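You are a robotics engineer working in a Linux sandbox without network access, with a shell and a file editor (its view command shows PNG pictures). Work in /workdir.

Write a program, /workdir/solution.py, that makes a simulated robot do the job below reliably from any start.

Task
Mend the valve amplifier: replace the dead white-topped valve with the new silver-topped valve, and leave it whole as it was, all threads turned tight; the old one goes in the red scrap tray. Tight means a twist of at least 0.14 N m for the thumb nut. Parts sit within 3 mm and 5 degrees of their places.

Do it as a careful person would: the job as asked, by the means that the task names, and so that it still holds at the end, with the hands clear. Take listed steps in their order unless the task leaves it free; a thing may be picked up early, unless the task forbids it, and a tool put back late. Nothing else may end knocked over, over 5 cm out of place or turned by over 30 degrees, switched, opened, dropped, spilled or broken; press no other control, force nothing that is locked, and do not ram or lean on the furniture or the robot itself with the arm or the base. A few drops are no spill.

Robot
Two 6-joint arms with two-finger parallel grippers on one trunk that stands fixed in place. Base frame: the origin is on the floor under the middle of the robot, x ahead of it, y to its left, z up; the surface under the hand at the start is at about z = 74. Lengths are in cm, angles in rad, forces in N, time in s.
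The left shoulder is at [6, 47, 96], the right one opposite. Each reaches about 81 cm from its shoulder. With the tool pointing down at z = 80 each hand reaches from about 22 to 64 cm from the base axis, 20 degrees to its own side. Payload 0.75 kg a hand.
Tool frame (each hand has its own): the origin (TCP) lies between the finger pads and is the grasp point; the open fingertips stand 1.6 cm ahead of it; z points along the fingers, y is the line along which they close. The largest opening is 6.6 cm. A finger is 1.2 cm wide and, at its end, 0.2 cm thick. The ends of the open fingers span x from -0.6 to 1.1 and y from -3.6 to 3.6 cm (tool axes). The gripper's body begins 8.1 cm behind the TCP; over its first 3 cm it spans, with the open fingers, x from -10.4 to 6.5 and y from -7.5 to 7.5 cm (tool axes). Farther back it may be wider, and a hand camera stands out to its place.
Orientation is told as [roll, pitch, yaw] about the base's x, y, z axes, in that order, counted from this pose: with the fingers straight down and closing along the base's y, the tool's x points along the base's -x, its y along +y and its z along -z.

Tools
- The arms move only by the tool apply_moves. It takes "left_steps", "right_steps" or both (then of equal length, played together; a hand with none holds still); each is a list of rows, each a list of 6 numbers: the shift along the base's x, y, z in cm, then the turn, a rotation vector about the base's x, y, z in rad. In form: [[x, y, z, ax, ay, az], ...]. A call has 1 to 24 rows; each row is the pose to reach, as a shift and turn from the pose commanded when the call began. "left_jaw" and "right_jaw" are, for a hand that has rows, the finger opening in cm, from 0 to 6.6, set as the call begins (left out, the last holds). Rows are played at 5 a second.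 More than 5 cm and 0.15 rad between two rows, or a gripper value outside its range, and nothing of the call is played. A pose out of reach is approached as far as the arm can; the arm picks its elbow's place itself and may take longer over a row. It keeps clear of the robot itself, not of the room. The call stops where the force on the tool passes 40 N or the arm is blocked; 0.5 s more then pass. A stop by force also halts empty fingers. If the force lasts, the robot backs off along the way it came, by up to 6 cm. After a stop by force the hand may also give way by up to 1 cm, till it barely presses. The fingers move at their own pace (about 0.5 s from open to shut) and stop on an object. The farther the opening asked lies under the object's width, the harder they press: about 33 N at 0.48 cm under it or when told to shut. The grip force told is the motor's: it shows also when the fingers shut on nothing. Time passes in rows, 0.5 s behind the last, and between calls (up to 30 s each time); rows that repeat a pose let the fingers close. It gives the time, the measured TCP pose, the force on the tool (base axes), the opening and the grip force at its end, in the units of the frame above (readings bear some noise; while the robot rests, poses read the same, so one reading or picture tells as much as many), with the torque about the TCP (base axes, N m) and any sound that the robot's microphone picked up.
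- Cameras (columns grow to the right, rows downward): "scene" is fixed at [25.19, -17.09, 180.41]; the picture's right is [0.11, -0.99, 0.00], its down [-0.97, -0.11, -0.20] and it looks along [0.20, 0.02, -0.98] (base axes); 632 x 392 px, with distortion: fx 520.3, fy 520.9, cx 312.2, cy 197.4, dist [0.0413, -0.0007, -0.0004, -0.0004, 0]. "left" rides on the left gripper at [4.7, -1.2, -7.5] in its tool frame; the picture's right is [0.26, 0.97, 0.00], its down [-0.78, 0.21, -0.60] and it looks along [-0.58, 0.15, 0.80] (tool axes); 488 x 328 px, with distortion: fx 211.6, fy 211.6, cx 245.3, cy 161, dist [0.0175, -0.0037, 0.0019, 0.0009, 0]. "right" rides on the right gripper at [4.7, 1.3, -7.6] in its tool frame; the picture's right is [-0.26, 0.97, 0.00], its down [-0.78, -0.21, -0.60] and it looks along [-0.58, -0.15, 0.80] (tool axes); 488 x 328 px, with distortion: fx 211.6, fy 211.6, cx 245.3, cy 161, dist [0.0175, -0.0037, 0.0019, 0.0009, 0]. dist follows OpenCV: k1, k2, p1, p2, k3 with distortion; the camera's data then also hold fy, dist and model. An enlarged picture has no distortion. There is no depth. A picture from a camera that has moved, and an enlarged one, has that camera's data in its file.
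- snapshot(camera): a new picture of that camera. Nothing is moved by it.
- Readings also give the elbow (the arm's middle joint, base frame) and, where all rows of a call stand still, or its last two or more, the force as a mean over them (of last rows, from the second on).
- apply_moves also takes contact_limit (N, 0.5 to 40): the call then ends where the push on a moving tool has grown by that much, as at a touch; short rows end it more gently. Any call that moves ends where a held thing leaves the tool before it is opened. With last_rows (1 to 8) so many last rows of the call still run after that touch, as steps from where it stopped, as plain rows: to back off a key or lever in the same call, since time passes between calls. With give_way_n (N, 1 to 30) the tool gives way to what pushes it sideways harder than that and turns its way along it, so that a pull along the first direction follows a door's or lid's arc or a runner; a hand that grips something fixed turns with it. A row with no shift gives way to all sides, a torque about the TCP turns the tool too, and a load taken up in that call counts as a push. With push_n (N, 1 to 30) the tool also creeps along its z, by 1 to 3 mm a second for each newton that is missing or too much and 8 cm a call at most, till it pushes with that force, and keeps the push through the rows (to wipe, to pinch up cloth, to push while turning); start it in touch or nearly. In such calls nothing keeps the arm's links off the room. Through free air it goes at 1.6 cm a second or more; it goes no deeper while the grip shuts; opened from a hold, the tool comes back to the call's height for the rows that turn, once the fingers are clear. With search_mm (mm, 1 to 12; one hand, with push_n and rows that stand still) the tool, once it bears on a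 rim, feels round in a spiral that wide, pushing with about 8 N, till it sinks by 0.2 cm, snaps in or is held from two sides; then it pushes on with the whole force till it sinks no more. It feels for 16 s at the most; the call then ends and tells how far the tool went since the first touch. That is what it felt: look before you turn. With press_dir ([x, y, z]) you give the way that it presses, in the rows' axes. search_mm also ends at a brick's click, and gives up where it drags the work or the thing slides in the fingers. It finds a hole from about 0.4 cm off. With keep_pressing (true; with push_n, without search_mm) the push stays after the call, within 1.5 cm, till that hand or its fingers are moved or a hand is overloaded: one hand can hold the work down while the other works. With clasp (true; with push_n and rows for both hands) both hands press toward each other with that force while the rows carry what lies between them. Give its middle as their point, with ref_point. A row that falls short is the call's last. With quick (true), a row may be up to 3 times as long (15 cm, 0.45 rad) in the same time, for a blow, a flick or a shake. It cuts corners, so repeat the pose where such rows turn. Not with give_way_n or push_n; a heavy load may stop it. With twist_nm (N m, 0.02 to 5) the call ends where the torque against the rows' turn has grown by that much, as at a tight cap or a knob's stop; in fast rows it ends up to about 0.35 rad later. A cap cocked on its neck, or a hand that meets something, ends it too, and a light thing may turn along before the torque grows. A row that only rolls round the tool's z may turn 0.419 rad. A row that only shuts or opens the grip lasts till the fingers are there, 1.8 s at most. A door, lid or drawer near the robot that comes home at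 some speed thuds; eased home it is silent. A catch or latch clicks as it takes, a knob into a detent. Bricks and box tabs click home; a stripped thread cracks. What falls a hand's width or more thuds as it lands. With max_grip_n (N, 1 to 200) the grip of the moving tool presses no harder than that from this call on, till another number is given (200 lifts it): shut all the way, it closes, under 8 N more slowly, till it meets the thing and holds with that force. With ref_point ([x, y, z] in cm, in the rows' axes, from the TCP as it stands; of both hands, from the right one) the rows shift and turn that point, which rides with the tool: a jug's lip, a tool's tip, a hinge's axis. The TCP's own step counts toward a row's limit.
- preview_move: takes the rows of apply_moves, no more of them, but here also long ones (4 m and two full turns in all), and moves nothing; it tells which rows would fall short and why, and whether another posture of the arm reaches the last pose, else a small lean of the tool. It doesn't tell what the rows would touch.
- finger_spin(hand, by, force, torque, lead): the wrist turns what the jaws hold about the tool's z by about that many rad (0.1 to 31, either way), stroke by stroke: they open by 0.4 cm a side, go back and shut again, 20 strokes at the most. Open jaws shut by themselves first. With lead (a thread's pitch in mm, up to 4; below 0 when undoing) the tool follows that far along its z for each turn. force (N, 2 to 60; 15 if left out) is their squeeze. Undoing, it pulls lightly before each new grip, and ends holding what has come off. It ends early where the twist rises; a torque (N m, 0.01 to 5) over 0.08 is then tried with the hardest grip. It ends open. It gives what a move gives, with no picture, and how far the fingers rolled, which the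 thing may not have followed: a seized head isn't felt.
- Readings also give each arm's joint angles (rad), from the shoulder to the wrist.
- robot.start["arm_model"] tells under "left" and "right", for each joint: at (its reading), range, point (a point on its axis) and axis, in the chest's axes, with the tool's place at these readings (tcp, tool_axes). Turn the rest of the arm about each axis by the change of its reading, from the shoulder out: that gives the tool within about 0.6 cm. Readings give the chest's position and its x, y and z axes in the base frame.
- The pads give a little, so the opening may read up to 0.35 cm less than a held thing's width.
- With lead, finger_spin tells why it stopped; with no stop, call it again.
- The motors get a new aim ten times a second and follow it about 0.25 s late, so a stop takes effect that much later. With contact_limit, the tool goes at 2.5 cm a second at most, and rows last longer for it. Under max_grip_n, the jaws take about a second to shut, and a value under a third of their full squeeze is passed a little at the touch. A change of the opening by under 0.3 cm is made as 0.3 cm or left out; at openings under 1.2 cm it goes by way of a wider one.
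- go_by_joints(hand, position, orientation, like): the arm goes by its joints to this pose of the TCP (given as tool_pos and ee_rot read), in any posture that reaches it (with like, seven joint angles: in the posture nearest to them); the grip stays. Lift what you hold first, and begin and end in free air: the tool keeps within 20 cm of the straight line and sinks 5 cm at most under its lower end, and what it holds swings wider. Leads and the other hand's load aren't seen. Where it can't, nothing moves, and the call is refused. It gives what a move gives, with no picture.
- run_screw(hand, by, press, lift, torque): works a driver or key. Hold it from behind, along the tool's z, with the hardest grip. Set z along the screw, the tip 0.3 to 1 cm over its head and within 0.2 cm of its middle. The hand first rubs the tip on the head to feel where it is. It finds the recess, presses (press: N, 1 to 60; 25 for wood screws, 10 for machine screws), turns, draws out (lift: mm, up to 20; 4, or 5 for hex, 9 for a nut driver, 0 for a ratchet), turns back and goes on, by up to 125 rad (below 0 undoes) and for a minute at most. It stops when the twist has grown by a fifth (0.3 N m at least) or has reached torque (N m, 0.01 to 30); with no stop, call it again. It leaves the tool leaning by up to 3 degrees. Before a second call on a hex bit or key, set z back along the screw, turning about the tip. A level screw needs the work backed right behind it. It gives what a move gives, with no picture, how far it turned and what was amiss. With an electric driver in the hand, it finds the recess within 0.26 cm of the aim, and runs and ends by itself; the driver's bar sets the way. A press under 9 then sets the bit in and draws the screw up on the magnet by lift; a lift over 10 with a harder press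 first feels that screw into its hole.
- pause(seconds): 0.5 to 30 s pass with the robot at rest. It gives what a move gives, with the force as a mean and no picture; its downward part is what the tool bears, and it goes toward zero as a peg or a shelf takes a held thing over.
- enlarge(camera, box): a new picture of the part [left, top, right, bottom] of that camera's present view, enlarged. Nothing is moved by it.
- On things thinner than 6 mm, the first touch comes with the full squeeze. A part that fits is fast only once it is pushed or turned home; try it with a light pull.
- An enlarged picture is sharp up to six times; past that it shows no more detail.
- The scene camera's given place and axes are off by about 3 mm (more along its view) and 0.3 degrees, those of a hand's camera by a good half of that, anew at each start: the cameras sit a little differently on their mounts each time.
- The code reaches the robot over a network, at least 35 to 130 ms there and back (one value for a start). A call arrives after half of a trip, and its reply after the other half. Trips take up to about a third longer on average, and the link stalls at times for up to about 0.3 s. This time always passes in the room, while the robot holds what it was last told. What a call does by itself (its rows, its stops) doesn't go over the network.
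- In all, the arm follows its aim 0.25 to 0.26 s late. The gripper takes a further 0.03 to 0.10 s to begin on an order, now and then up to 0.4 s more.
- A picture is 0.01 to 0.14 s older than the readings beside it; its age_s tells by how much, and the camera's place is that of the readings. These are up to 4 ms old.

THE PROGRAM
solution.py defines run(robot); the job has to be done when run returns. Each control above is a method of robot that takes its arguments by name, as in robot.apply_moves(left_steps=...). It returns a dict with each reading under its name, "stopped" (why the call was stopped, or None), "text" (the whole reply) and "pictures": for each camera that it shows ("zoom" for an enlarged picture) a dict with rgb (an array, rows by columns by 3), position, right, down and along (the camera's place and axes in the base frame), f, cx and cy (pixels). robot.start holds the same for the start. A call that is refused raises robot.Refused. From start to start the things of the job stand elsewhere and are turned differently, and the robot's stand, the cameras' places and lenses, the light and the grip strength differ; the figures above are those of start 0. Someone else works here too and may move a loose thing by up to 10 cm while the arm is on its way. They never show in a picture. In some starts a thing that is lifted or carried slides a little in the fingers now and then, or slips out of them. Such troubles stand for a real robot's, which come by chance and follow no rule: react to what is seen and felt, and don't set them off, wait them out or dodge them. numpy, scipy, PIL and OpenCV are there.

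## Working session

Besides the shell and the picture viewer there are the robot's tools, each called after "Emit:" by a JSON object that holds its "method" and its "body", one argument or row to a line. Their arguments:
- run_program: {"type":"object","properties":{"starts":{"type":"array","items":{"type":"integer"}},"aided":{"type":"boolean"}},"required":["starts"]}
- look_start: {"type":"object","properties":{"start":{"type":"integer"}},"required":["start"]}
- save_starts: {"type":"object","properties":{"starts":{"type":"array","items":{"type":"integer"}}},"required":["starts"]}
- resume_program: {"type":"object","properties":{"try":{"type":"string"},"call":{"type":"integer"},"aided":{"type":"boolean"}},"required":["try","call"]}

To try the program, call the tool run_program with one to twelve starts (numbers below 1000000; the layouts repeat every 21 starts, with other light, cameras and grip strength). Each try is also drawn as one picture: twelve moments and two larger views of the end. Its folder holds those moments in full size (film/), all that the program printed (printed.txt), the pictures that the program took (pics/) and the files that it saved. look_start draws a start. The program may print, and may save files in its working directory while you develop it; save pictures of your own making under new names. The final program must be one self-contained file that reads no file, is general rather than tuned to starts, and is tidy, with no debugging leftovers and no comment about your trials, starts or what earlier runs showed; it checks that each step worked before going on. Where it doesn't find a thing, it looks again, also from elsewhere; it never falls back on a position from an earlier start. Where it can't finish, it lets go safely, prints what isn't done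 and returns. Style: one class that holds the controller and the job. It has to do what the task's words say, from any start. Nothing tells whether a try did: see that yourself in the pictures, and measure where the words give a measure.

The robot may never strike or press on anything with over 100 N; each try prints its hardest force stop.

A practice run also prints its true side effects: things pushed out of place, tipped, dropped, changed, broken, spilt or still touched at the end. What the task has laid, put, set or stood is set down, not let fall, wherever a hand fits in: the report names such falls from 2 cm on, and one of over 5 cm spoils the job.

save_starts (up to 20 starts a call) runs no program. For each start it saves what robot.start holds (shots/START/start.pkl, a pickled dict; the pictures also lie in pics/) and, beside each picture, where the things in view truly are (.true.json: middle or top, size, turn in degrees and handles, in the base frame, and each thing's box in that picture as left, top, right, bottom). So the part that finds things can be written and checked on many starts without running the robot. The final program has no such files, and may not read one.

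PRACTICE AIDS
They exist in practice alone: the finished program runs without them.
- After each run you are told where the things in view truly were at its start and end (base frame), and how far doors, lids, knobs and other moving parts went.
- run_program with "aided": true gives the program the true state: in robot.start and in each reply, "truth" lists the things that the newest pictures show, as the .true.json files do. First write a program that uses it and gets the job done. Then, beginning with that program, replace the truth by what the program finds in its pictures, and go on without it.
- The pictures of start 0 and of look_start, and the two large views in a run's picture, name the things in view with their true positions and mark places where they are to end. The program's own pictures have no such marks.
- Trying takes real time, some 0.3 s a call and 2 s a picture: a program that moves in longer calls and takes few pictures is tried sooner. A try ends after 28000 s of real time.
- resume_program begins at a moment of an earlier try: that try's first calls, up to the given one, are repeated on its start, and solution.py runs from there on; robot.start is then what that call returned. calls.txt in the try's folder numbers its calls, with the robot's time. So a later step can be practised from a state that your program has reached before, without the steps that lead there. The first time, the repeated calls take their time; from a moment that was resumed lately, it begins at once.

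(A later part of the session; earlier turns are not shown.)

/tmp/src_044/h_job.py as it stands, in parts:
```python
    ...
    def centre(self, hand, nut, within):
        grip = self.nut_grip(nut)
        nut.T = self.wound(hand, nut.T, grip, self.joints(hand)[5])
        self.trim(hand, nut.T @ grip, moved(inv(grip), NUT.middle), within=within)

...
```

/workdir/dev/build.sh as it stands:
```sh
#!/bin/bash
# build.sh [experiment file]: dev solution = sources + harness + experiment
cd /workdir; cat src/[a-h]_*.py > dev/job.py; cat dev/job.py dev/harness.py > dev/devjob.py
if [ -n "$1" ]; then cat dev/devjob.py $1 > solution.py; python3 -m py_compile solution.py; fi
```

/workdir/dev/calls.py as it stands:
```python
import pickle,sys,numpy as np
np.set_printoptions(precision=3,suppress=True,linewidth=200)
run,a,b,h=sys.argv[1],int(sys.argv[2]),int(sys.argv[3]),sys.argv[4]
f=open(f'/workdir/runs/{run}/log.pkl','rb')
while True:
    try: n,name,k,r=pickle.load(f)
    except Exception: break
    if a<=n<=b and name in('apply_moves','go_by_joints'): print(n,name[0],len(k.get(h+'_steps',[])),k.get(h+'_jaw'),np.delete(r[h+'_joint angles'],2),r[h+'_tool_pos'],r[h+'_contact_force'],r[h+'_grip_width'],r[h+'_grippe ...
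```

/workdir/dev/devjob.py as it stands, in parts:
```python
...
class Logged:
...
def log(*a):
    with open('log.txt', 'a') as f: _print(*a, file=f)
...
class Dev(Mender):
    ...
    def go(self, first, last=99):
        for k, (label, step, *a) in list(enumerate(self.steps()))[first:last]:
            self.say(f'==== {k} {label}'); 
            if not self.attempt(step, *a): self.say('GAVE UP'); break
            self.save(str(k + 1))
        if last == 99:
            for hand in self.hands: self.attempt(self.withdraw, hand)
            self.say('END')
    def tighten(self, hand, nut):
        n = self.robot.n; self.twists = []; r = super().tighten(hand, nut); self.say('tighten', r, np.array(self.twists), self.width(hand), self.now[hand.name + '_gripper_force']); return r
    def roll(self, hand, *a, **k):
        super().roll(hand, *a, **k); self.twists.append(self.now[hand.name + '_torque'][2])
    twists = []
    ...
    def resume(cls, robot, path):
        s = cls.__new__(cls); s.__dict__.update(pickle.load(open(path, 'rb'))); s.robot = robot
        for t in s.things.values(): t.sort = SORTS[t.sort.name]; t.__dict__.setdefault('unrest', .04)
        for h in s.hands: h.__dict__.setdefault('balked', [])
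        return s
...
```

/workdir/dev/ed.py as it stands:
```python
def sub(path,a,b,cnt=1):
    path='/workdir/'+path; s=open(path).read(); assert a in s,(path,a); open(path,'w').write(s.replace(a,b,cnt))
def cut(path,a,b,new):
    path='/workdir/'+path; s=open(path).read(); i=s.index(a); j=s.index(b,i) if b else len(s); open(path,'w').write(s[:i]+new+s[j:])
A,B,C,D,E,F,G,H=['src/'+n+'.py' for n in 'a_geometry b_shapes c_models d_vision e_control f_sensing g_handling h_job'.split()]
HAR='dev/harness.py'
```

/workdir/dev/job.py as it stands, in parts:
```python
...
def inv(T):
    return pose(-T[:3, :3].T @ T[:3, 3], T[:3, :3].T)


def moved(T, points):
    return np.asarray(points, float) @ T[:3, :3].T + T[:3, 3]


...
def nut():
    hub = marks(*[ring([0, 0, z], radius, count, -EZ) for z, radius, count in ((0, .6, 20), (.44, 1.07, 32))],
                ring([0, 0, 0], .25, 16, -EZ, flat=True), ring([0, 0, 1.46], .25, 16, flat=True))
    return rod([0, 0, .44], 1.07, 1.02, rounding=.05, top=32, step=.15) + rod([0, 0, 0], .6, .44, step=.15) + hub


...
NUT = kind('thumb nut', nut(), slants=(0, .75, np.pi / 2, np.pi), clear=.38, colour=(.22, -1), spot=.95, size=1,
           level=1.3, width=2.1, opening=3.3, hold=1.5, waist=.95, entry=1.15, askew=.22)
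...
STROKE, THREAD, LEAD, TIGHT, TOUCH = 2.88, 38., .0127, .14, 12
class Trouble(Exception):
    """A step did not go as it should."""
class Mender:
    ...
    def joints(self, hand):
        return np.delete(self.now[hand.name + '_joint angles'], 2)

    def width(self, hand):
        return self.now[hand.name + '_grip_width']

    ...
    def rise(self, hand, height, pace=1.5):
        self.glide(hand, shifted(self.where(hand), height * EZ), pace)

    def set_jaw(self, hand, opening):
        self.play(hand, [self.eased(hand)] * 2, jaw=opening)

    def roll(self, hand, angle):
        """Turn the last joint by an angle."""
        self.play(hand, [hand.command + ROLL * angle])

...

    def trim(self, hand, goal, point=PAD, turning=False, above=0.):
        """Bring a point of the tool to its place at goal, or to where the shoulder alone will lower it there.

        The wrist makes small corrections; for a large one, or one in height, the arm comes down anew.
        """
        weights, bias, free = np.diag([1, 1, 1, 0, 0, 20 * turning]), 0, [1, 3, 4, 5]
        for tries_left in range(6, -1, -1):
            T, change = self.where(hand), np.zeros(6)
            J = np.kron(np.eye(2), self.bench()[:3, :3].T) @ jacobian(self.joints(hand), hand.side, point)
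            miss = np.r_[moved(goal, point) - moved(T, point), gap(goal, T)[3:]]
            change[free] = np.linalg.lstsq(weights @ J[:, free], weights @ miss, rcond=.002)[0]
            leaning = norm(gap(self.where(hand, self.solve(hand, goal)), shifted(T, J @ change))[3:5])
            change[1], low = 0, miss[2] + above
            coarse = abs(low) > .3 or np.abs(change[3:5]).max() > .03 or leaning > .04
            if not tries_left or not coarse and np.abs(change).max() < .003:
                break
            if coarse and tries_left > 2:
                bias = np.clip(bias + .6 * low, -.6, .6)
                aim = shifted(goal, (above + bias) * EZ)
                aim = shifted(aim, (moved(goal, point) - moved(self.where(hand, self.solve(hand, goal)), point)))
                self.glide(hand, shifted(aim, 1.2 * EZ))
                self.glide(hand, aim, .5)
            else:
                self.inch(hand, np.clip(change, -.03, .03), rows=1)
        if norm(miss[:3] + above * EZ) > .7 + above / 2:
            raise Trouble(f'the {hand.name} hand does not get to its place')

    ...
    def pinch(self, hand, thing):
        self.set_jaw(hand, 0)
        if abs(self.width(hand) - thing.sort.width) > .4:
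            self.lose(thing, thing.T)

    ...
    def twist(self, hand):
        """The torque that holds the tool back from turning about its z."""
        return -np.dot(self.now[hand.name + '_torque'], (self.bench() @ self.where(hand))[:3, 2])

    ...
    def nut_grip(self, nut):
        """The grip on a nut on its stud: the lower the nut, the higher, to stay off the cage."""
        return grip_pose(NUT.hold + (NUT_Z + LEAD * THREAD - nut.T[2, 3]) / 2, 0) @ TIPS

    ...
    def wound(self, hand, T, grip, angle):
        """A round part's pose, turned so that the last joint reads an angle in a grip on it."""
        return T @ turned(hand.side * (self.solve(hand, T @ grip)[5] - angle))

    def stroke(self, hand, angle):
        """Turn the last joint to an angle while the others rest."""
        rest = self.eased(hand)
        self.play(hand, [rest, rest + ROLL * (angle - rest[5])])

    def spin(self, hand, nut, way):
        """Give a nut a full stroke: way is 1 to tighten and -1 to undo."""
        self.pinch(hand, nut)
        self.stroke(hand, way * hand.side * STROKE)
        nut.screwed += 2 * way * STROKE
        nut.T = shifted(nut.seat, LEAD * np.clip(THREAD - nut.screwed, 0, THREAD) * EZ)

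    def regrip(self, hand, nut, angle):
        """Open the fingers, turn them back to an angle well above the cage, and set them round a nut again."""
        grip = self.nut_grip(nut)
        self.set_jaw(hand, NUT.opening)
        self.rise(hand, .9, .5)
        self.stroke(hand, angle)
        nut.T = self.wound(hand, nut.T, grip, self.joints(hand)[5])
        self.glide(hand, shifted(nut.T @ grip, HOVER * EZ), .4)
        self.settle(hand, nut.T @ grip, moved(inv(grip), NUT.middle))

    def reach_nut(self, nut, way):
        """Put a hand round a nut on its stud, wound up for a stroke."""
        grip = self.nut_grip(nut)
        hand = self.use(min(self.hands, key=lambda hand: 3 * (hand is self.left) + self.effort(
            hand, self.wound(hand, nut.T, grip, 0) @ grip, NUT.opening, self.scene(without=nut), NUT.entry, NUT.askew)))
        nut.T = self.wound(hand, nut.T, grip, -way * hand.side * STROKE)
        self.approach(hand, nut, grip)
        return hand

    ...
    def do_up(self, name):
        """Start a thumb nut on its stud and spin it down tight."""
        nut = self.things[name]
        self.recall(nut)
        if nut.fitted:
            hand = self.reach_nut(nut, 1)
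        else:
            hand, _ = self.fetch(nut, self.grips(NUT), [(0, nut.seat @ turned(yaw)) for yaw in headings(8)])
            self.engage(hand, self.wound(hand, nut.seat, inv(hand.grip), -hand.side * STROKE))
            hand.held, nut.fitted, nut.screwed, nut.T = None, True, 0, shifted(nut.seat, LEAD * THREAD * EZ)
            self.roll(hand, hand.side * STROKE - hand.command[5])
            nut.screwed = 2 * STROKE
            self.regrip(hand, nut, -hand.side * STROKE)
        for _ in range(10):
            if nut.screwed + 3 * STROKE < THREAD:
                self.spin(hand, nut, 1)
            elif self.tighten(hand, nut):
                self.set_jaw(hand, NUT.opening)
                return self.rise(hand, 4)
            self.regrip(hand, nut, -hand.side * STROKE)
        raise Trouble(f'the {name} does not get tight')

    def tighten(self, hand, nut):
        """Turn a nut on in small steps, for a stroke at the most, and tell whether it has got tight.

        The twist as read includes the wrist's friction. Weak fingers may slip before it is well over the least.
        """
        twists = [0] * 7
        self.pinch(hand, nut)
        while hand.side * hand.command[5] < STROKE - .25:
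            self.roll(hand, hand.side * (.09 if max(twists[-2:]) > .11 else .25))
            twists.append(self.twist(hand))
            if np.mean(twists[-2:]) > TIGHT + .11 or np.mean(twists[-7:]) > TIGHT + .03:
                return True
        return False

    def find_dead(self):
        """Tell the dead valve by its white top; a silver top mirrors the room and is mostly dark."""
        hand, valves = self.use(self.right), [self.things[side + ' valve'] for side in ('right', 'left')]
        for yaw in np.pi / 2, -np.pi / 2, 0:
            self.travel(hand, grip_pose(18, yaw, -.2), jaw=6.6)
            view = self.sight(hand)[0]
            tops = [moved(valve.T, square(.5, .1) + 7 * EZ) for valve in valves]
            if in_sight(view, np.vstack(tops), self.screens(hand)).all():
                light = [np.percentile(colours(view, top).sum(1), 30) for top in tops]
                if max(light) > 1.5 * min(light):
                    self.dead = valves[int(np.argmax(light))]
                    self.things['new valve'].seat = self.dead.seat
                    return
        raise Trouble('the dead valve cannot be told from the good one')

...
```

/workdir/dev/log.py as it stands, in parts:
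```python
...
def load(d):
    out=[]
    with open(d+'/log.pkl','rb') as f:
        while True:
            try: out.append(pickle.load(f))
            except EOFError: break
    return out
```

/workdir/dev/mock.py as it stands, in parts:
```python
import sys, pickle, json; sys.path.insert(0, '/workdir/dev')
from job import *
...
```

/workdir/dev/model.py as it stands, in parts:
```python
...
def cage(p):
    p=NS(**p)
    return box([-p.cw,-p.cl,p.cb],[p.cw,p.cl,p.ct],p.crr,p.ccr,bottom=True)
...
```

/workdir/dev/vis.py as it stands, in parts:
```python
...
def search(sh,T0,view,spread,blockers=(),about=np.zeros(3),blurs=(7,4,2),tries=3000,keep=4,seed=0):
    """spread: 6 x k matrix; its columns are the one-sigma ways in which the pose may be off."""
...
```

```bash
cd /workdir; cat > /tmp/e9.py <<'EOF'
import sys; sys.path.insert(0,'/workdir/dev')
from ed import *
cut(H,"    def regrip(self","    def reach_nut",'''    def centre(self, hand, nut, above, within):
        grip = self.nut_grip(nut)
        nut.T = self.wound(hand, nut.T, grip, self.joints(hand)[5])
        self.trim(hand, nut.T @ grip, moved(inv(grip), NUT.middle), above=above, within=within)

    def regrip(self, hand, nut, angle):
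        """Open the fingers and turn them back to an angle, keeping them round a nut and above the cage."""
        self.set_jaw(hand, NUT.opening)
        self.centre(hand, nut, .18, .02)
        self.stroke(hand, angle)
        self.centre(hand, nut, 0, .008)

''')
sub(G,", above=0.):",", above=0., within=.003):")
sub(G,"np.abs(change).max() < .003:","np.abs(change).max() < within:")
EOF
python3 /tmp/e9.py; dev/build.sh /tmp/full.py; diff -r src /tmp/src_044; cat /tmp/full.py
```

```text
diff -r src/d_vision.py /tmp/src_044/d_vision.py
169,170c169
<     hue = np.exp(-(across / (.35 * np.maximum(along, .6))) ** 2)
<     return np.clip(along, 0, 1) * hue - 2 * np.clip(along - 2.3, 0, 1)
---
>     return np.clip(along, 0, 1) * np.exp(-(across / (.35 * np.maximum(along, .6))) ** 2) - 2 * np.clip(along - 2.3, 0, 1)
216,217c215
<             swing = .001 if is_round(sort, T) else .08
<             cov = doubt(T, [.2 * sort.size, .2 * sort.size, .2 * slack], [.006 * slack, .006 * slack, swing])
---
>             cov = doubt(T, [.2 * sort.size] * 2 + [.2 * slack], [.006 * slack] * 2 + [.001 if is_round(sort, T) else .08])
diff -r src/e_control.py /tmp/src_044/e_control.py
241,242c241,242
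<         points, ahead = hand_points(opening), moved(self.bench() @ T, HAND_BODY)[:, 0]
<         if ahead.min() < BODY_X + 2 or self.clearance(points, T, scene) < 0:
---
>         points = hand_points(opening)
>         if self.clearance(points, T, scene) < 0:
249a250
>         beyond = max(0, moved(self.bench() @ T, HAND_BODY)[:, 0].max() - FAR_X)
252,253c253,254
<         troubles = sum(norm(gap(T, P) * [1, 1, .2, 12, 12, 12]) < 3 for P in hand.balked)
<         return np.inf if room < 0 else 20 * leaning + cramped + .3 * max(0, ahead.max() - FAR_X) + 1.5 * troubles
---
>         troubles = sum(norm(gap(T, P) * [1, 1, 1, 15, 15, 15]) < 3 for P in hand.balked)
>         return np.inf if room < 0 else 20 * leaning + cramped + .3 * beyond + troubles
diff -r src/f_sensing.py /tmp/src_044/f_sensing.py
120,121c120
<                 coloured = tint(close, face[in_sight(close, face, screens)], sort.colour).sum() / len(face)
<                 if score > best and coloured > .2:
---
>                 if score > best and tint(close, face[in_sight(close, face, screens)], sort.colour).sum() > len(face) / 5:
diff -r src/g_handling.py /tmp/src_044/g_handling.py
93,94c93,94
<                  pose(along * EY) @ grip_pose(sort.hold - .35 + higher, side * np.pi / 2, lean) @ TIPS)
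<                 for along, lean, higher, side in product((0, 2.5, -2.5, 5, -5), leans, (0, .35), (1, -1))]
---
>                  pose(along * EY) @ grip_pose(sort.hold - .35 + higher, yaw, lean) @ TIPS)
>                 for along, lean, higher, yaw in product((0, 2.5, -2.5, 5, -5), leans, (0, .35), (np.pi / 2, -np.pi / 2))]
diff -r src/h_job.py /tmp/src_044/h_job.py
49c49
<     def centre(self, hand, nut, above, within):
---
>     def centre(self, hand, nut, within):
52c52
<         self.trim(hand, nut.T @ grip, moved(inv(grip), NUT.middle), above=above, within=within)
---
>         self.trim(hand, nut.T @ grip, moved(inv(grip), NUT.middle), within=within)
57c57
<         self.centre(hand, nut, .18, .02)
---
>         self.centre(hand, nut, .02)
59c59
<         self.centre(hand, nut, 0, .008)
---
>         self.centre(hand, nut, .008)
152,153c152,153
<         goals = [(skew, middle @ turned(-1.6 - skew) @ VALVE.rests[0] @ turned(roll))
<                  for skew in (0, .4) for roll in headings(8)]
---
>         goals = [(0, middle @ turned(yaw) @ VALVE.rests[0] @ turned(roll))
>                  for yaw in (-1.6, -2, -2.4) for roll in headings(8)]
def run(robot):
    s = Dev(Logged(robot)); s.go(0)
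```

```bash
cd /workdir; cat > /tmp/s2.py <<'EOF'
import re, glob, numpy as np, sys, pickle
from scipy.spatial.transform import Rotation
np.set_printoptions(precision=2, suppress=True, linewidth=200)
out = []
for pre in sys.argv[1:]:
    for d in sorted(glob.glob(f'/workdir/runs/{pre}_*')):
        ends = [(int(m[1]), len(m[2].split())) for m in re.finditer(r'c(\d+)\] tighten True \[([^\]]*)\]', open(d + '/log.txt').read())]
        f = open(d + '/log.pkl', 'rb'); calls = {}
        while True:
            try: n, name, k, r = pickle.load(f)
            except Exception: break
            if name == 'apply_moves': calls[n] = (k, r)
        for n, c in ends:
            h = 'left' if 'left_steps' in calls[n][0] else 'right'
            tw = []
            for i in range(n - c + 1, n + 1):
                r = calls[i][1]; z = Rotation.from_euler('xyz', r[h + '_ee_rot']).as_matrix() @ [0, 0, -1]
                tw.append(-np.dot(r[h + '_torque'], z))
            tw = np.array(tw); free = tw[:-7]
            out.append((tw[-3:].mean() - (free.mean() if len(free) > 3 else .045), d[-12:], h[0], f'lean {np.degrees(np.arccos(-z[2])):.0f} w {r[h + "_grip_width"]} F {r[h + "_gripper_force"]} free {free.mean() if len(free) else np.nan:.3f}', tw[-9:]))
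out.sort(key=lambda o: o[0])
for o in out[:22]: print(f'{o[0]:.3f}', *o[1:])
print(len(out), np.percentile([o[0] for o in out], [5, 25, 50, 75, 95]))
EOF
python3 /tmp/s2.py 043 044 045 2>/dev/null
```

```text
0.115 043_start107 l lean 3 w 2.07 F 33.3 free 0.072 [0.05 0.05 0.12 0.19 0.18 0.19 0.13 0.2  0.22]
0.138 045_start149 l lean 3 w 2.07 F 33.0 free 0.062 [0.03 0.06 0.11 0.13 0.15 0.22 0.17 0.22 0.21]
0.142 043_start110 l lean 5 w 2.09 F 33.1 free 0.085 [0.04 0.08 0.06 0.09 0.11 0.19 0.15 0.23 0.29]
0.143 045_start146 l lean 6 w 2.08 F 33.0 free 0.072 [0.07 0.03 0.07 0.07 0.2  0.2  0.22 0.23 0.19]
0.143 044_start119 r lean 3 w 2.08 F 33.3 free 0.052 [0.03 0.08 0.07 0.16 0.16 0.24 0.14 0.22 0.23]
0.144 045_start143 r lean 4 w 2.11 F 33.4 free 0.058 [0.03 0.08 0.12 0.15 0.22 0.16 0.22 0.2  0.19]
0.151 044_start117 l lean 6 w 2.08 F 33.7 free 0.061 [0.06 0.04 0.12 0.19 0.14 0.22 0.17 0.21 0.26]
0.151 044_start120 r lean 5 w 2.0 F 33.4 free 0.070 [0.07 0.03 0.08 0.15 0.19 0.21 0.23 0.16 0.2 ]
0.152 044_start125 l lean 6 w 2.07 F 33.2 free 0.053 [0.06 0.02 0.07 0.17 0.21 0.19 0.19 0.23 0.2 ]
0.156 045_start148 r lean 4 w 2.05 F 32.6 free 0.072 [0.07 0.09 0.04 0.02 0.12 0.09 0.14 0.26 0.28]
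0.159 044_start117 r lean 1 w 2.08 F 32.9 free 0.055 [-0.    0.05  0.09  0.19  0.26  0.18  0.24  0.17  0.23]
0.162 043_start108 l lean 5 w 2.07 F 31.9 free 0.078 [0.06 0.04 0.15 0.17 0.18 0.16 0.17 0.24 0.31]
0.165 045_start139 r lean 1 w 2.08 F 32.8 free 0.062 [0.08 0.1  0.11 0.22 0.15 0.17 0.25 0.19 0.24]
0.165 045_start144 r lean 5 w 2.08 F 32.8 free 0.044 [ 0.05  0.01  0.03  0.01 -0.01  0.05  0.11  0.2   0.31]
0.168 044_start126 r lean 4 w 2.1 F 32.9 free 0.054 [0.06 0.07 0.07 0.12 0.15 0.17 0.21 0.23 0.22]
0.169 044_start121 l lean 6 w 2.11 F 33.1 free 0.068 [0.04 0.06 0.07 0.12 0.17 0.18 0.17 0.26 0.28]
0.169 045_start140 l lean 5 w 2.07 F 33.4 free 0.046 [0.08 0.06 0.12 0.12 0.12 0.2  0.21 0.21 0.23]
0.173 044_start125 r lean 3 w 2.11 F 32.7 free 0.070 [0.05 0.06 0.03 0.04 0.08 0.24 0.2  0.28 0.25]
0.173 045_start145 r lean 4 w 2.07 F 32.1 free 0.039 [0.03 0.02 0.   0.03 0.02 0.08 0.11 0.27 0.27]
0.174 045_start141 r lean 5 w 2.06 F 33.5 free 0.046 [ 0.05 -0.01  0.04  0.01  0.07  0.12  0.15  0.23  0.28]
0.176 045_start146 r lean 3 w 2.08 F 33.4 free 0.051 [0.02 0.1  0.06 0.1  0.15 0.11 0.19 0.27 0.23]
0.178 043_start114 r lean 2 w 2.08 F 33.2 free 0.050 [0.07 0.04 0.05 0.   0.05 0.12 0.18 0.2  0.3 ]
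68 [0.14 0.17 0.2  0.22 0.23]
```

```bash
cd /workdir; python3 dev/calls.py 045_start143 726 740 right | cut -c1-150;  python3 dev/calls.py 045_start149 978 987 left | cut -c1-150; python3 dev/calls.py 045_start146 970 978 left | cut -c1-150; python3 dev/calls.py 045_start143 861 869 left | cut -c1-150; cat > /tmp/s3.py <<'EOF'
import re, glob, numpy as np
for h, steps in ('right', (2, 15)), ('left', (3, 16)):
  v = {True: [], False: []}
  for f in glob.glob('/workdir/runs/04[345]_*/log.txt'):
    step = None
    for l in open(f):
        m = re.search(r'==== (\d+)', l)
        if m: step = int(m[1])
        m = re.search(r'stroke (\S+) (\S+) (\S+) \[', l)
        if m and step in steps: v[float(m[2]) < 2.6].append(float(m[3]) * (1 if step > 10 else -1) * (1 if float(m[2]) < 2.6 else -1))
  print(h, {k: (np.mean(x).round(3), np.std(x).round(3), len(x)) for k, x in v.items()})
EOF
python3 /tmp/s3.py
```

```text
726 a 1 None [ 0.522  0.475  1.447  0.054  1.278 -2.126] [45.4, -23.14, 89.72] [-0.9, 0.8, -1.9] 2.09 33.0 0.06 
727 a 1 None [ 0.522  0.475  1.447  0.054  1.276 -1.881] [45.41, -23.12, 89.72] [1.6, 1.9, -1.4] 2.09 33.0 0.04 
728 a 1 None [ 0.522  0.475  1.447  0.054  1.276 -1.625] [45.45, -23.09, 89.75] [-1.5, 0.3, -4.2] 2.09 32.9 0.03 
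729 a 1 None [ 0.522  0.475  1.447  0.054  1.274 -1.381] [45.47, -23.08, 89.75] [-0.5, 0.0, -3.3] 2.09 33.4 0.02 
730 a 1 None [ 0.522  0.475  1.447  0.054  1.272 -1.127] [45.5, -23.08, 89.74] [0.7, 1.0, -3.6] 2.09 33.2 0.01 
731 a 1 None [ 0.522  0.475  1.445  0.052  1.272 -0.873] [45.53, -23.08, 89.74] [3.7, 1.7, -2.1] 2.09 33.0 0.04 
732 a 1 None [ 0.522  0.475  1.445  0.054  1.272 -0.628] [45.56, -23.09, 89.72] [1.6, 1.6, -3.4] 2.09 32.7 0.09 
733 a 1 None [ 0.52   0.476  1.443  0.054  1.272 -0.38 ] [45.59, -23.1, 89.73] [-3.1, -2.0, -4.9] 2.09 32.9 0.03 
734 a 1 None [ 0.518  0.476  1.443  0.056  1.272 -0.129] [45.61, -23.13, 89.72] [3.1, 2.1, -2.5] 2.09 33.7 0.08 
735 a 1 None [0.518 0.476 1.443 0.056 1.272 0.119] [45.63, -23.17, 89.74] [3.4, 2.7, -2.0] 2.09 32.2 0.06 
736 a 1 None [0.517 0.476 1.443 0.056 1.274 0.368] [45.64, -23.2, 89.74] [-2.7, -1.5, -5.4] 2.09 33.4 0.06 
737 a 1 None [0.518 0.476 1.443 0.054 1.274 0.614] [45.66, -23.22, 89.73] [1.1, 0.7, -2.6] 2.09 32.7 0.11 
738 a 1 None [0.517 0.476 1.443 0.054 1.276 0.846] [45.65, -23.25, 89.73] [2.0, 0.8, -0.9] 2.09 33.2 0.29 
739 a 1 None [0.517 0.476 1.443 0.056 1.276 0.934] [45.61, -23.24, 89.73] [3.3, 1.4, 0.1] 2.09 33.2 0.27 
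740 a 2 3.3 [0.518 0.476 1.443 0.054 1.278 0.974] [45.55, -23.24, 89.72] [2.6, 1.8, -3.8] 3.26 0.0 -0.02 
978 a 1 None [0.819 0.942 0.614 0.019 1.515 0.386] [46.13, 3.53, 89.3] [8.7, -9.9, 0.0] 2.1 32.8 0.04 
979 a 1 None [0.82  0.942 0.616 0.021 1.513 0.141] [46.08, 3.48, 89.29] [13.2, -15.7, -0.4] 2.1 32.8 0.06 
980 a 1 None [ 0.82   0.942  0.616  0.023  1.517 -0.103] [46.01, 3.46, 89.28] [7.9, -8.7, -0.9] 2.1 32.8 0.11 
981 a 1 None [ 0.82   0.948  0.606  0.023  1.527 -0.199] [45.94, 3.5, 89.26] [-7.2, 6.5, -4.8] 2.1 32.7 0.13 
982 a 1 None [ 0.82   0.949  0.602  0.023  1.531 -0.281] [45.93, 3.51, 89.25] [5.1, -6.0, -1.6] 2.07 33.3 0.14 
983 a 1 None [ 0.82   0.949  0.604  0.023  1.532 -0.37 ] [45.91, 3.53, 89.24] [8.3, -8.7, 0.5] 2.07 32.7 0.21 
984 a 1 None [ 0.82   0.949  0.602  0.023  1.536 -0.459] [45.9, 3.59, 89.24] [3.0, -2.8, 0.6] 2.1 33.5 0.17 
985 a 1 None [ 0.819  0.951  0.599  0.023  1.541 -0.548] [45.86, 3.65, 89.27] [-9.5, 8.4, -3.1] 2.07 32.9 0.21 
986 a 1 None [ 0.819  0.948  0.606  0.024  1.538 -0.634] [45.87, 3.68, 89.25] [11.3, -11.9, 1.6] 2.07 33.0 0.2 
987 a 2 3.3 [ 0.819  0.949  0.602  0.023  1.538 -0.641] [45.9, 3.69, 89.26] [-1.9, 2.8, -0.7] 3.27 0.1 -0.02 
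970 a 1 None [0.813 0.935 0.604 0.077 1.517 0.204] [45.68, 2.8, 90.08] [2.6, -2.6, -5.5] 2.06 32.7 0.08 
971 a 1 None [ 0.815  0.937  0.6    0.079  1.524 -0.037] [45.54, 2.83, 90.14] [10.1, -11.2, 0.1] 2.06 33.2 0.09 
972 a 1 None [ 0.815  0.935  0.602  0.08   1.527 -0.29 ] [45.49, 2.83, 90.11] [1.6, -3.4, -1.7] 2.06 32.7 0.1 
973 a 1 None [ 0.813  0.935  0.602  0.08   1.532 -0.529] [45.41, 2.93, 90.1] [-2.3, 2.2, -1.2] 2.08 33.2 0.21 
974 a 1 None [ 0.813  0.935  0.604  0.079  1.532 -0.62 ] [45.44, 3.0, 90.1] [19.3, -20.4, 1.7] 2.08 32.7 0.18 
975 a 1 None [ 0.812  0.932  0.609  0.079  1.531 -0.709] [45.43, 3.07, 90.1] [16.5, -17.9, 2.5] 2.12 33.3 0.22 
976 a 1 None [ 0.812  0.929  0.618  0.079  1.529 -0.799] [45.42, 3.15, 90.12] [-3.8, 3.3, -1.2] 2.08 33.2 0.24 
977 a 1 None [ 0.81   0.929  0.616  0.079  1.531 -0.892] [45.47, 3.24, 90.09] [4.9, -4.2, -1.0] 2.08 33.0 0.19 
978 a 2 3.3 [ 0.812  0.929  0.611  0.079  1.545 -0.911] [45.27, 3.33, 90.28] [-5.0, 6.4, -3.2] 3.28 0.0 0.04 
861 a 0 None [ 0.351 -0.492  2.087 -0.054  1.534  0.052] [26.39, 40.69, 104.58] [0.8, 0.5, 0.0] 6.6 0.1 0.0 
862 a 0 None [ 0.351 -0.492  2.087 -0.054  1.534  0.052] [26.39, 40.69, 104.58] [0.1, -0.1, -0.3] 6.6 0.0 0.03 
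863 a 0 None [ 0.351 -0.492  2.087 -0.054  1.534  0.052] [26.39, 40.69, 104.58] [0.1, 0.0, 0.0] 6.6 0.0 -0.02 
864 a 0 None [ 0.351 -0.492  2.087 -0.054  1.534  0.052] [26.39, 40.69, 104.58] [-0.6, -0.2, -0.3] 6.6 0.0 -0.02 
865 a 0 None [ 0.351 -0.492  2.087 -0.054  1.534  0.052] [26.39, 40.69, 104.58] [0.0, -0.2, -0.4] 6.6 0.0 -0.05 
866 a 0 None [ 0.351 -0.492  2.087 -0.054  1.534  0.052] [26.39, 40.69, 104.58] [-0.4, 0.0, -0.4] 6.6 0.0 0.02 
867 a 0 None [ 0.351 -0.492  2.087 -0.054  1.534  0.052] [26.39, 40.69, 104.58] [-0.3, -0.8, 0.3] 6.6 0.0 0.01 
868 a 0 None [ 0.351 -0.492  2.087 -0.054  1.534  0.052] [26.39, 40.69, 104.58] [-0.8, -0.8, 0.0] 6.6 0.0 0.03 
869 a 0 None [ 0.351 -0.492  2.087 -0.054  1.534  0.052] [26.39, 40.69, 104.58] [-0.6, 0.1, 0.7] 6.6 0.1 0.0 
right {True: (np.float64(0.022), np.float64(0.032), 461), False: (np.float64(0.001), np.float64(0.038), 299)}
left {True: (np.float64(0.021), np.float64(0.029), 461), False: (np.float64(0.001), np.float64(0.028), 304)}
```

```bash
cd /workdir; cat > solution.py <<'EOF'
import numpy as np
from scipy.spatial.transform import Rotation
def run(robot):
    r = robot.start
    h = min(('left', 'right'), key=lambda h: r[h + '_grip_width'])
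    def yaw():
        t = robot.snapshot(camera=h).get('truth') or []
        t = [x for x in t if 'nut' in x['name']]
        return [(np.round(x['centre'], 2).tolist(), x.get('yaw')) for x in t]
    print(h, yaw())
    for k in range(14):
        z = Rotation.from_euler('xyz', r[h + '_ee_rot']).as_matrix() @ [0, 0, -1]
        row = [0, 0, 0, *(.12 * z)]
        r = robot.apply_moves(**{h + '_steps': [row] * 4})
        print(k, r[h + '_joint angles'][-1], r[h + '_grip_width'], round(-np.dot(r[h + '_torque'], z), 2), r.get('heard'), yaw())
EOF
```

```text
(no output)
```

Emit:
{"method": "resume_program", "body": {
  "try": "045_start149",
  "call": 986,
  "aided": true
}}

```text
start 149: the program ran to its end; ended at 1271 s after 29 calls; force stops 0; side effects: none; picture: runs/046_start149/film.png
truly, at the start (base frame, cm): valve cage middle [45.7, -5.0, 82.6], turned -90.0 degrees; silver-topped valve middle [45.7, -2.6, 81.1], turned -90.0 degrees; silver-topped valve middle [35.0, -31.5, 75.5], turned 102.0 degrees; thumb nut middle [45.7, 2.8, 88.2], turned -90.0 degrees; thumb nut middle [45.7, -12.8, 88.2], turned -90.0 degrees; dead white-topped valve middle [45.7, -7.4, 81.1], turned -90.0 degrees; amp scrap top [46.0, 18.2, 74.4], turned -90.0 degrees; red scrap tray middle [46.0, 18.2, 75.4], turned -90.0 degrees; amplifier chassis middle [47.9, -5.0, 81.3], turned -90.0 degrees
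truly, at the end (base frame, cm): valve cage middle [45.5, -5.1, 82.6], turned -90.0 degrees; silver-topped valve middle [45.6, -2.6, 81.1], turned -90.0 degrees; thumb nut middle [45.6, 2.8, 88.2], turned 132.0 degrees; thumb nut middle [45.6, -12.8, 88.2], turned -6.0 degrees; dead white-topped valve middle [45.5, 18.9, 75.9], turned -178.0 degrees; amp scrap top [46.0, 18.2, 74.4], turned -90.0 degrees; amplifier chassis middle [47.9, -5.0, 81.3], turned -90.0 degrees; red scrap tray middle [46.0, 18.2, 75.4], turned -90.0 degrees; amplifier leaflet middle [75.5, -16.1, 87.3], turned -102.0 degrees
left [([45.6, 2.8, 88.2], 138.0), ([45.6, -12.8, 88.2], -6.0)]
0 -0.759 2.1 0.22 None [([45.6, 2.8, 88.2], 134.0), ([45.6, -12.8, 88.2], -6.0)]
1 -0.876 2.1 0.25 None [([45.6, 2.8, 88.2], 133.0), ([45.6, -12.8, 88.2], -6.0)]
2 -1.004 2.07 0.21 None [([45.6, 2.8, 88.2], 133.0), ([45.6, -12.8, 88.2], -6.0)]
3 -1.133 2.04 0.14 None [([45.6, 2.8, 88.2], 131.0), ([45.6, -12.8, 88.2], -6.0)]
4 -1.257 2.01 0.11 None [([45.6, 2.8, 88.2], 131.0), ([45.6, -12.8, 88.2], -6.0)]
5 -1.374 1.95 0.12 None [([45.6, 2.8, 88.2], 131.0), ([45.6, -12.8, 88.2], -6.0)]
6 -1.489 1.89 0.25 None [([45.6, 2.8, 88.2], 131.0), ([45.6, -12.8, 88.2], -6.0)]
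7 -1.623 1.71 0.15 None [([45.6, 2.8, 88.2], 131.0), ([45.6, -12.8, 88.2], -6.0)]
8 -1.752 0.0 0.01 None [([45.6, 2.8, 88.2], 132.0), ([45.6, -12.8, 88.2], -6.0)]
9 -1.871 0.0 -0.05 None [([45.6, 2.8, 88.2], 132.0), ([45.6, -12.8, 88.2], -6.0)]
10 -1.99 0.0 -0.01 None [([45.6, 2.8, 88.2], 132.0), ([45.6, -12.8, 88.2], -6.0)]
11 -2.115 0.0 -0.02 None [([45.6, 2.8, 88.2], 132.0), ([45.6, -12.8, 88.2], -6.0)]
12 -2.232 0.0 0.02 None [([45.6, 2.8, 88.2], 132.0), ([45.6, -12.8, 88.2], -6.0)]
13 -2.353 0.0 0.01 None [([45.6, 2.8, 88.2], 132.0), ([45.6, -12.8, 88.2], -6.0)]
```

```bash
cd /workdir; cat > solution.py <<'EOF'
import numpy as np
from scipy.spatial.transform import Rotation
def run(robot):
    r = robot.start
    h = min(('left', 'right'), key=lambda h: r[h + '_grip_width'])
    def yaw():
        t = robot.snapshot(camera=h).get('truth') or []
        t = [x for x in t if 'nut' in x['name']]
        return min(t, key=lambda x: abs(x['centre'][1] - r[h + '_tool_pos'][1]))['yaw']
    def step(a, see=True):
        nonlocal r
        z = Rotation.from_euler('xyz', r[h + '_ee_rot']).as_matrix() @ [0, 0, -1]
        r = robot.apply_moves(**{h + '_steps': [[0, 0, 0, *(a * z)]]})
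        tw = [-np.dot(x[h + '_torque'], z) for x in [r] + [robot.pause(seconds=.5) for _ in range(7)]]
        print(f'{r[h + "_joint angles"][-1]:.3f} w {r[h + "_grip_width"]} first {tw[0]:.2f} mean {np.mean(tw[1:]):.3f} sd {np.std(tw[1:]):.3f}', yaw() if see else '')
    for k in range(16): step(.09)
    robot.apply_moves(**{h + '_steps': [[0, 0, 0, 0, 0, 0]] * 3, h + '_jaw': 4})
    robot.apply_moves(**{h + '_steps': [[0, 0, 4, 0, 0, 0]] * 3})
    for k in range(4): step(.09, False)
    for k in range(3): step(.25, False)
EOF
```

```text
(no output)
```

Emit:
{"method": "resume_program", "body": {
  "try": "045_start149",
  "call": 978,
  "aided": true
}}

```text
start 149: the program ran to its end; ended at 1442 s after 202 calls; force stops 0; side effects: none; picture: runs/047_start149/film.png
truly, at the start (base frame, cm): valve cage middle [45.7, -5.0, 82.6], turned -90.0 degrees; silver-topped valve middle [45.7, -2.6, 81.1], turned -90.0 degrees; silver-topped valve middle [35.0, -31.5, 75.5], turned 102.0 degrees; thumb nut middle [45.7, 2.8, 88.2], turned -90.0 degrees; thumb nut middle [45.7, -12.8, 88.2], turned -90.0 degrees; dead white-topped valve middle [45.7, -7.4, 81.1], turned -90.0 degrees; amp scrap top [46.0, 18.2, 74.4], turned -90.0 degrees; red scrap tray middle [46.0, 18.2, 75.4], turned -90.0 degrees; amplifier chassis middle [47.9, -5.0, 81.3], turned -90.0 degrees
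truly, at the end (base frame, cm): valve cage middle [45.5, -5.1, 82.6], turned -90.0 degrees; thumb nut middle [45.6, 2.8, 88.2], turned 130.0 degrees; thumb nut middle [45.6, -12.8, 88.2], turned -6.0 degrees; amplifier chassis middle [47.8, -5.0, 81.3], turned -90.0 degrees; red scrap tray middle [46.0, 18.2, 75.4], turned -90.0 degrees; amplifier leaflet middle [75.5, -16.1, 87.3], turned -102.0 degrees
0.297 w 2.1 first 0.06 mean 0.066 sd 0.014 171.0
0.208 w 2.1 first 0.07 mean 0.062 sd 0.019 166.0
0.119 w 2.1 first 0.09 mean 0.061 sd 0.015 161.0
0.026 w 2.1 first 0.09 mean 0.053 sd 0.018 156.0
-0.058 w 2.1 first 0.12 mean 0.078 sd 0.019 152.0
-0.147 w 2.1 first 0.17 mean 0.087 sd 0.025 148.0
-0.232 w 2.1 first 0.19 mean 0.098 sd 0.012 144.0
-0.325 w 2.1 first 0.20 mean 0.102 sd 0.020 142.0
-0.415 w 2.07 first 0.18 mean 0.112 sd 0.019 139.0
-0.501 w 2.1 first 0.20 mean 0.107 sd 0.036 137.0
-0.590 w 2.1 first 0.18 mean 0.110 sd 0.025 136.0
-0.677 w 2.07 first 0.23 mean 0.134 sd 0.050 134.0
-0.771 w 2.1 first 0.23 mean 0.141 sd 0.016 133.0
-0.859 w 2.1 first 0.30 mean 0.161 sd 0.036 132.0
-0.946 w 2.1 first 0.23 mean 0.151 sd 0.024 131.0
-1.044 w 2.07 first 0.28 mean 0.150 sd 0.032 130.0
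-1.147 w 3.96 first 0.03 mean 0.013 sd 0.016 
-1.239 w 3.96 first 0.05 mean 0.028 sd 0.008 
-1.330 w 3.96 first 0.03 mean 0.048 sd 0.016 
-1.421 w 3.96 first 0.02 mean 0.045 sd 0.027 
-1.670 w 3.96 first 0.03 mean 0.037 sd 0.013 
-1.927 w 3.96 first 0.03 mean 0.011 sd 0.015 
-2.173 w 3.96 first 0.03 mean 0.022 sd 0.005
```

Emit:
{"method": "resume_program", "body": {
  "try": "045_start143",
  "call": 735,
  "aided": true
}}

```text
start 143: the program ran to its end; ended at 1178 s after 202 calls; force stops 0; side effects: none; picture: runs/048_start143/film.png
truly, at the start (base frame, cm): valve retainer middle [45.7, -15.0, 85.1], turned -90.0 degrees; valve cage middle [45.7, -15.0, 82.6], turned -90.0 degrees; silver-topped valve middle [45.7, -12.6, 81.1], turned -90.0 degrees; silver-topped valve middle [54.9, -38.3, 75.5], turned 155.0 degrees; thumb nut middle [45.7, -7.2, 88.2], turned -90.0 degrees; thumb nut middle [45.7, -22.8, 88.2], turned -90.0 degrees; dead white-topped valve middle [45.7, -17.4, 81.1], turned -90.0 degrees; amp scrap top [46.0, 8.2, 74.4], turned -90.0 degrees; red scrap tray middle [46.0, 8.2, 75.4], turned -90.0 degrees; amplifier chassis middle [47.9, -15.0, 81.3], turned -90.0 degrees; amplifier leaflet middle [71.8, -2.6, 87.3], turned -75.0 degrees
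truly, at the end (base frame, cm): valve retainer middle [45.5, -15.1, 85.1], turned -90.0 degrees; valve cage middle [45.5, -15.1, 82.6], turned -90.0 degrees; silver-topped valve middle [45.6, -12.7, 81.1], turned -90.0 degrees; silver-topped valve middle [45.5, -17.5, 81.1], turned -2.0 degrees; thumb nut middle [34.3, -30.7, 74.7], turned 174.0 degrees; thumb nut middle [45.5, -22.9, 88.2], turned -11.0 degrees; dead white-topped valve middle [45.9, 7.9, 75.9], turned -178.0 degrees; amp scrap top [46.0, 8.2, 74.4], turned -90.0 degrees; amplifier chassis middle [47.8, -15.1, 81.3], turned -90.0 degrees; amplifier leaflet middle [71.8, -2.6, 87.3], turned -75.0 degrees; red scrap tray middle [46.0, 8.2, 75.4], turned -90.0 degrees; cream coil middle [47.5, 54.0, 74.6], turned -86.0 degrees
0.215 w 2.09 first -0.01 mean -0.008 sd 0.021 33.0
0.307 w 2.09 first 0.02 mean 0.007 sd 0.018 28.0
0.393 w 2.09 first 0.06 mean 0.010 sd 0.024 23.0
0.483 w 2.09 first 0.08 mean 0.024 sd 0.018 18.0
0.572 w 2.09 first 0.13 mean 0.030 sd 0.019 12.0
0.654 w 2.09 first 0.13 mean 0.092 sd 0.020 8.0
0.745 w 2.09 first 0.17 mean 0.093 sd 0.017 2.0
0.836 w 2.09 first 0.18 mean 0.077 sd 0.024 -1.0
0.918 w 2.09 first 0.27 mean 0.132 sd 0.032 -6.0
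1.014 w 2.11 first 0.23 mean 0.094 sd 0.031 -7.0
1.101 w 2.11 first 0.29 mean 0.132 sd 0.025 -8.0
1.194 w 2.09 first 0.22 mean 0.101 sd 0.029 -8.0
1.293 w 2.09 first 0.15 mean 0.102 sd 0.023 -9.0
1.381 w 2.09 first 0.26 mean 0.129 sd 0.031 -10.0
1.477 w 2.04 first 0.20 mean 0.106 sd 0.039 -10.0
1.562 w 2.06 first 0.23 mean 0.123 sd 0.029 -11.0
1.682 w 3.96 first -0.02 mean 0.011 sd 0.014 
1.773 w 3.96 first -0.00 mean 0.010 sd 0.025 
1.866 w 3.96 first -0.03 mean 0.004 sd 0.014 
1.957 w 3.96 first 0.05 mean 0.012 sd 0.020 
2.210 w 3.96 first -0.03 mean 0.001 sd 0.017 
2.464 w 3.96 first 0.03 mean 0.016 sd 0.014 
2.719 w 3.96 first 0.01 mean -0.019 sd 0.021
```

```bash
cd /workdir; cat > solution.py <<'EOF'
import numpy as np
from scipy.spatial.transform import Rotation
def run(robot):
    r = robot.start
    h = min(('left', 'right'), key=lambda h: r[h + '_grip_width'])
    def yaw():
        t = robot.snapshot(camera=h).get('truth') or []
        t = [x for x in t if 'nut' in x['name']]
        return min(t, key=lambda x: abs(x['centre'][1] - r[h + '_tool_pos'][1]))['yaw']
    def step(a, see=True, n=1):
        nonlocal r
        z = Rotation.from_euler('xyz', r[h + '_ee_rot']).as_matrix() @ [0, 0, -1]
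        r = robot.apply_moves(**{h + '_steps': [[0, 0, 0, *(a * z * (k + 1))] for k in range(n)]})
        print(f'{r[h + "_joint angles"][-1]:.3f} w {r[h + "_grip_width"]} first {-np.dot(r[h + "_torque"], z):.2f}', r.get('heard'), yaw() if see else '')
    def jaw(w): robot.apply_moves(**{h + '_steps': [[0, 0, 0, 0, 0, 0]] * 2, h + '_jaw': w})
    for a, n in (.25, 1), (.4, 1), (.4, 2):
        for k in range(4): step(.09)
        for k in range(4): step(a, n=n) if k < 4 // n else 0
        jaw(3.3); step(-(4 * a + .36) / 5, False, 5); jaw(0)
    jaw(3.3)
EOF
```

```text
(no output)
```

Emit:
{"method": "resume_program", "body": {
  "try": "045_start149",
  "call": 978,
  "aided": true
}}

```text
start 149: the program ran to its end; ended at 1281 s after 54 calls; force stops 1, the hardest at 40 N; side effects: none; picture: runs/049_start149/film.png
truly, at the start (base frame, cm): valve cage middle [45.7, -5.0, 82.6], turned -90.0 degrees; silver-topped valve middle [45.7, -2.6, 81.1], turned -90.0 degrees; silver-topped valve middle [35.0, -31.5, 75.5], turned 102.0 degrees; thumb nut middle [45.7, 2.8, 88.2], turned -90.0 degrees; thumb nut middle [45.7, -12.8, 88.2], turned -90.0 degrees; dead white-topped valve middle [45.7, -7.4, 81.1], turned -90.0 degrees; amp scrap top [46.0, 18.2, 74.4], turned -90.0 degrees; red scrap tray middle [46.0, 18.2, 75.4], turned -90.0 degrees; amplifier chassis middle [47.9, -5.0, 81.3], turned -90.0 degrees
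truly, at the end (base frame, cm): valve cage middle [45.5, -5.1, 82.6], turned -90.0 degrees; thumb nut middle [45.6, -12.8, 88.2], turned -6.0 degrees; dead white-topped valve middle [45.5, 18.9, 75.9], turned -178.0 degrees; amplifier chassis middle [47.9, -5.0, 81.3], turned -90.0 degrees; red scrap tray middle [46.0, 18.2, 75.4], turned -90.0 degrees; amplifier leaflet middle [75.5, -16.1, 87.3], turned -102.0 degrees
0.297 w 2.1 first 0.06 None 172.0
0.206 w 2.1 first 0.08 None 167.0
0.119 w 2.1 first 0.10 None 162.0
0.026 w 2.1 first 0.12 None 157.0
-0.215 w 2.1 first 0.17 None 146.0
-0.463 w 2.07 first 0.25 None 136.0
-0.703 w 2.1 first 0.22 None 133.0
-0.956 w 2.1 first 0.25 None 132.0
0.370 w 3.27 first 0.01 None 
0.321 w 2.1 first 0.30 None 131.0
0.227 w 2.07 first 0.18 None 131.0
0.133 w 2.07 first 0.23 None 130.0
0.047 w 2.04 first 0.24 None 130.0
-0.344 w 2.1 first 0.28 None 129.0
-0.749 w 2.1 first 0.26 None 129.0
-1.152 w 2.07 first 0.24 None 127.0
-1.581 w 0.0 first -0.00 None -6.0
0.003 w 3.3 first -0.11 None 
-0.072 w 0.0 first 0.06 None 129.0
-0.159 w 0.0 first 0.00 None 129.0
-0.251 w 0.0 first 0.02 None -6.0
-0.342 w 0.0 first 0.04 None -6.0
-1.138 w 0.0 first 0.03 None -6.0
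-1.937 w 0.0 first 0.05 None -6.0
-0.447 w 3.3 first -0.01 None
```

Emit:
{"method": "resume_program", "body": {
  "try": "045_start143",
  "call": 735,
  "aided": true
}}

```text
start 143: the program ran to its end; ended at 1009 s after 54 calls; force stops 0; side effects: amp nut1 is still touched; picture: runs/050_start143/film.png
truly, at the start (base frame, cm): valve retainer middle [45.7, -15.0, 85.1], turned -90.0 degrees; valve cage middle [45.7, -15.0, 82.6], turned -90.0 degrees; silver-topped valve middle [45.7, -12.6, 81.1], turned -90.0 degrees; silver-topped valve middle [54.9, -38.3, 75.5], turned 155.0 degrees; thumb nut middle [45.7, -7.2, 88.2], turned -90.0 degrees; thumb nut middle [45.7, -22.8, 88.2], turned -90.0 degrees; dead white-topped valve middle [45.7, -17.4, 81.1], turned -90.0 degrees; amp scrap top [46.0, 8.2, 74.4], turned -90.0 degrees; red scrap tray middle [46.0, 8.2, 75.4], turned -90.0 degrees; amplifier chassis middle [47.9, -15.0, 81.3], turned -90.0 degrees; amplifier leaflet middle [71.8, -2.6, 87.3], turned -75.0 degrees
truly, at the end (base frame, cm): valve retainer middle [45.6, -15.1, 85.1], turned -90.0 degrees; valve cage middle [45.5, -15.1, 82.6], turned -90.0 degrees; silver-topped valve middle [45.6, -12.7, 81.1], turned -90.0 degrees; silver-topped valve middle [45.6, -17.5, 81.1], turned -2.0 degrees; thumb nut middle [34.3, -30.7, 74.7], turned 174.0 degrees; thumb nut middle [45.5, -22.9, 88.2], turned -9.0 degrees; dead white-topped valve middle [45.9, 7.9, 75.9], turned -178.0 degrees; amp scrap top [46.0, 8.2, 74.4], turned -90.0 degrees; amplifier chassis middle [47.8, -15.1, 81.3], turned -90.0 degrees; amplifier leaflet middle [71.8, -2.6, 87.3], turned -75.0 degrees; red scrap tray middle [46.0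, 8.2, 75.4], turned -90.0 degrees; pickup cover middle [51.5, 41.5, 74.9], turned -90.0 degrees; cream coil middle [47.5, 54.0, 74.6], turned -86.0 degrees; black coil middle [54.0, 54.0, 74.6], turned -93.0 degrees
0.218 w 2.09 first -0.01 None 33.0
0.305 w 2.09 first 0.08 None 28.0
0.394 w 2.09 first 0.03 None 23.0
0.487 w 2.09 first 0.08 None 18.0
0.724 w 2.09 first 0.12 None 4.0
0.977 w 2.11 first 0.15 None -4.0
1.230 w 2.09 first 0.19 None -4.0
1.494 w 2.04 first 0.07 None -5.0
0.141 w 3.34 first -0.07 None 
0.190 w 2.11 first 0.28 None -6.0
0.283 w 2.11 first 0.23 None -6.0
0.380 w 2.09 first 0.21 None -6.0
0.464 w 2.09 first 0.18 None -7.0
0.866 w 2.09 first 0.22 None -7.0
1.288 w 2.02 first 0.08 None -9.0
1.721 w 1.63 first -0.18 None -9.0
1.812 w 0.0 first -0.01 None -9.0
-0.098 w 3.24 first -0.63 None 
-0.072 w 0.0 first -0.04 None -9.0
0.012 w 0.0 first -0.01 None -9.0
0.105 w 0.0 first -0.00 None -9.0
0.197 w 0.0 first -0.00 None -9.0
1.004 w 0.0 first 0.01 None -9.0
1.810 w 0.0 first -0.03 None -9.0
-0.148 w 3.31 first -0.01 None
```

```bash
cd /workdir; cat > /tmp/e10.py <<'EOF'
import sys; sys.path.insert(0,'/workdir/dev')
from ed import *
cut(H,"        for _ in range(10):\n            if nut.screwed + 3","    def find_dead",'''        tight = 0
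        for _ in range(11):
            if nut.screwed + 3 * STROKE < THREAD:
                self.spin(hand, nut, 1)
            else:
                tight += self.tighten(hand, nut, tight)
            if tight == 2:
                self.set_jaw(hand, NUT.opening)
                return self.rise(hand, 4)
            self.regrip(hand, nut, -hand.side * STROKE)
        raise Trouble(f'the {name} does not get tight')

    def tighten(self, hand, nut, seated):
        """Turn a nut on in small steps, for a stroke at the most, and tell whether it has got tight.

        The twist as read includes the wrist's friction. Weak fingers slip before it is well over the least,
        and then creep off the nut.
        """
        twists = [0] * 7
        self.pinch(hand, nut)
        while hand.side * hand.command[5] < STROKE - .25 and self.width(hand) > NUT.width - .13:
            self.roll(hand, hand.side * (.09 if seated or max(twists[-2:]) > .11 else .25))
            twists.append(self.twist(hand))
            if np.mean(twists[-2:]) > TIGHT + .13 or np.mean(twists[-7:]) > TIGHT + .02:
                return True
        return False

''')
sub(H,'"""Start a thumb nut on its stud and spin it down tight."""','"""Start a thumb nut on its stud, spin it down tight, and tighten it once more from a fresh grip."""')
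sub(HAR,"def tighten(self, hand, nut):","def tighten(self, hand, nut, *a):")
sub(HAR,"super().tighten(hand, nut)","super().tighten(hand, nut, *a)")
sub(HAR,"self.twists.append(self.now[hand.name + '_torque'][2])","self.twists.append(self.twist(hand))")
EOF
python3 /tmp/e10.py; cat > /tmp/x.py <<'EOF'
class D2(Dev):
    def tighten(self, hand, nut, *a):
        r = super().tighten(hand, nut, *a)
        t = [x for x in self.robot.snapshot(camera=hand.name).get('truth') or [] if 'nut' in x['name']]
        print(r, np.array(self.twists), [(x['centre'][1], x['yaw']) for x in t]); return r
def run(robot):
    D2.resume(Logged(robot), '/workdir/runs/045_start149/state_15.pkl').go(15)
EOF
dev/build.sh /tmp/x.py; grep 'CHECKPOINT 15' runs/045_start149/log.txt
```

```text
[889s c702] CHECKPOINT 15
```

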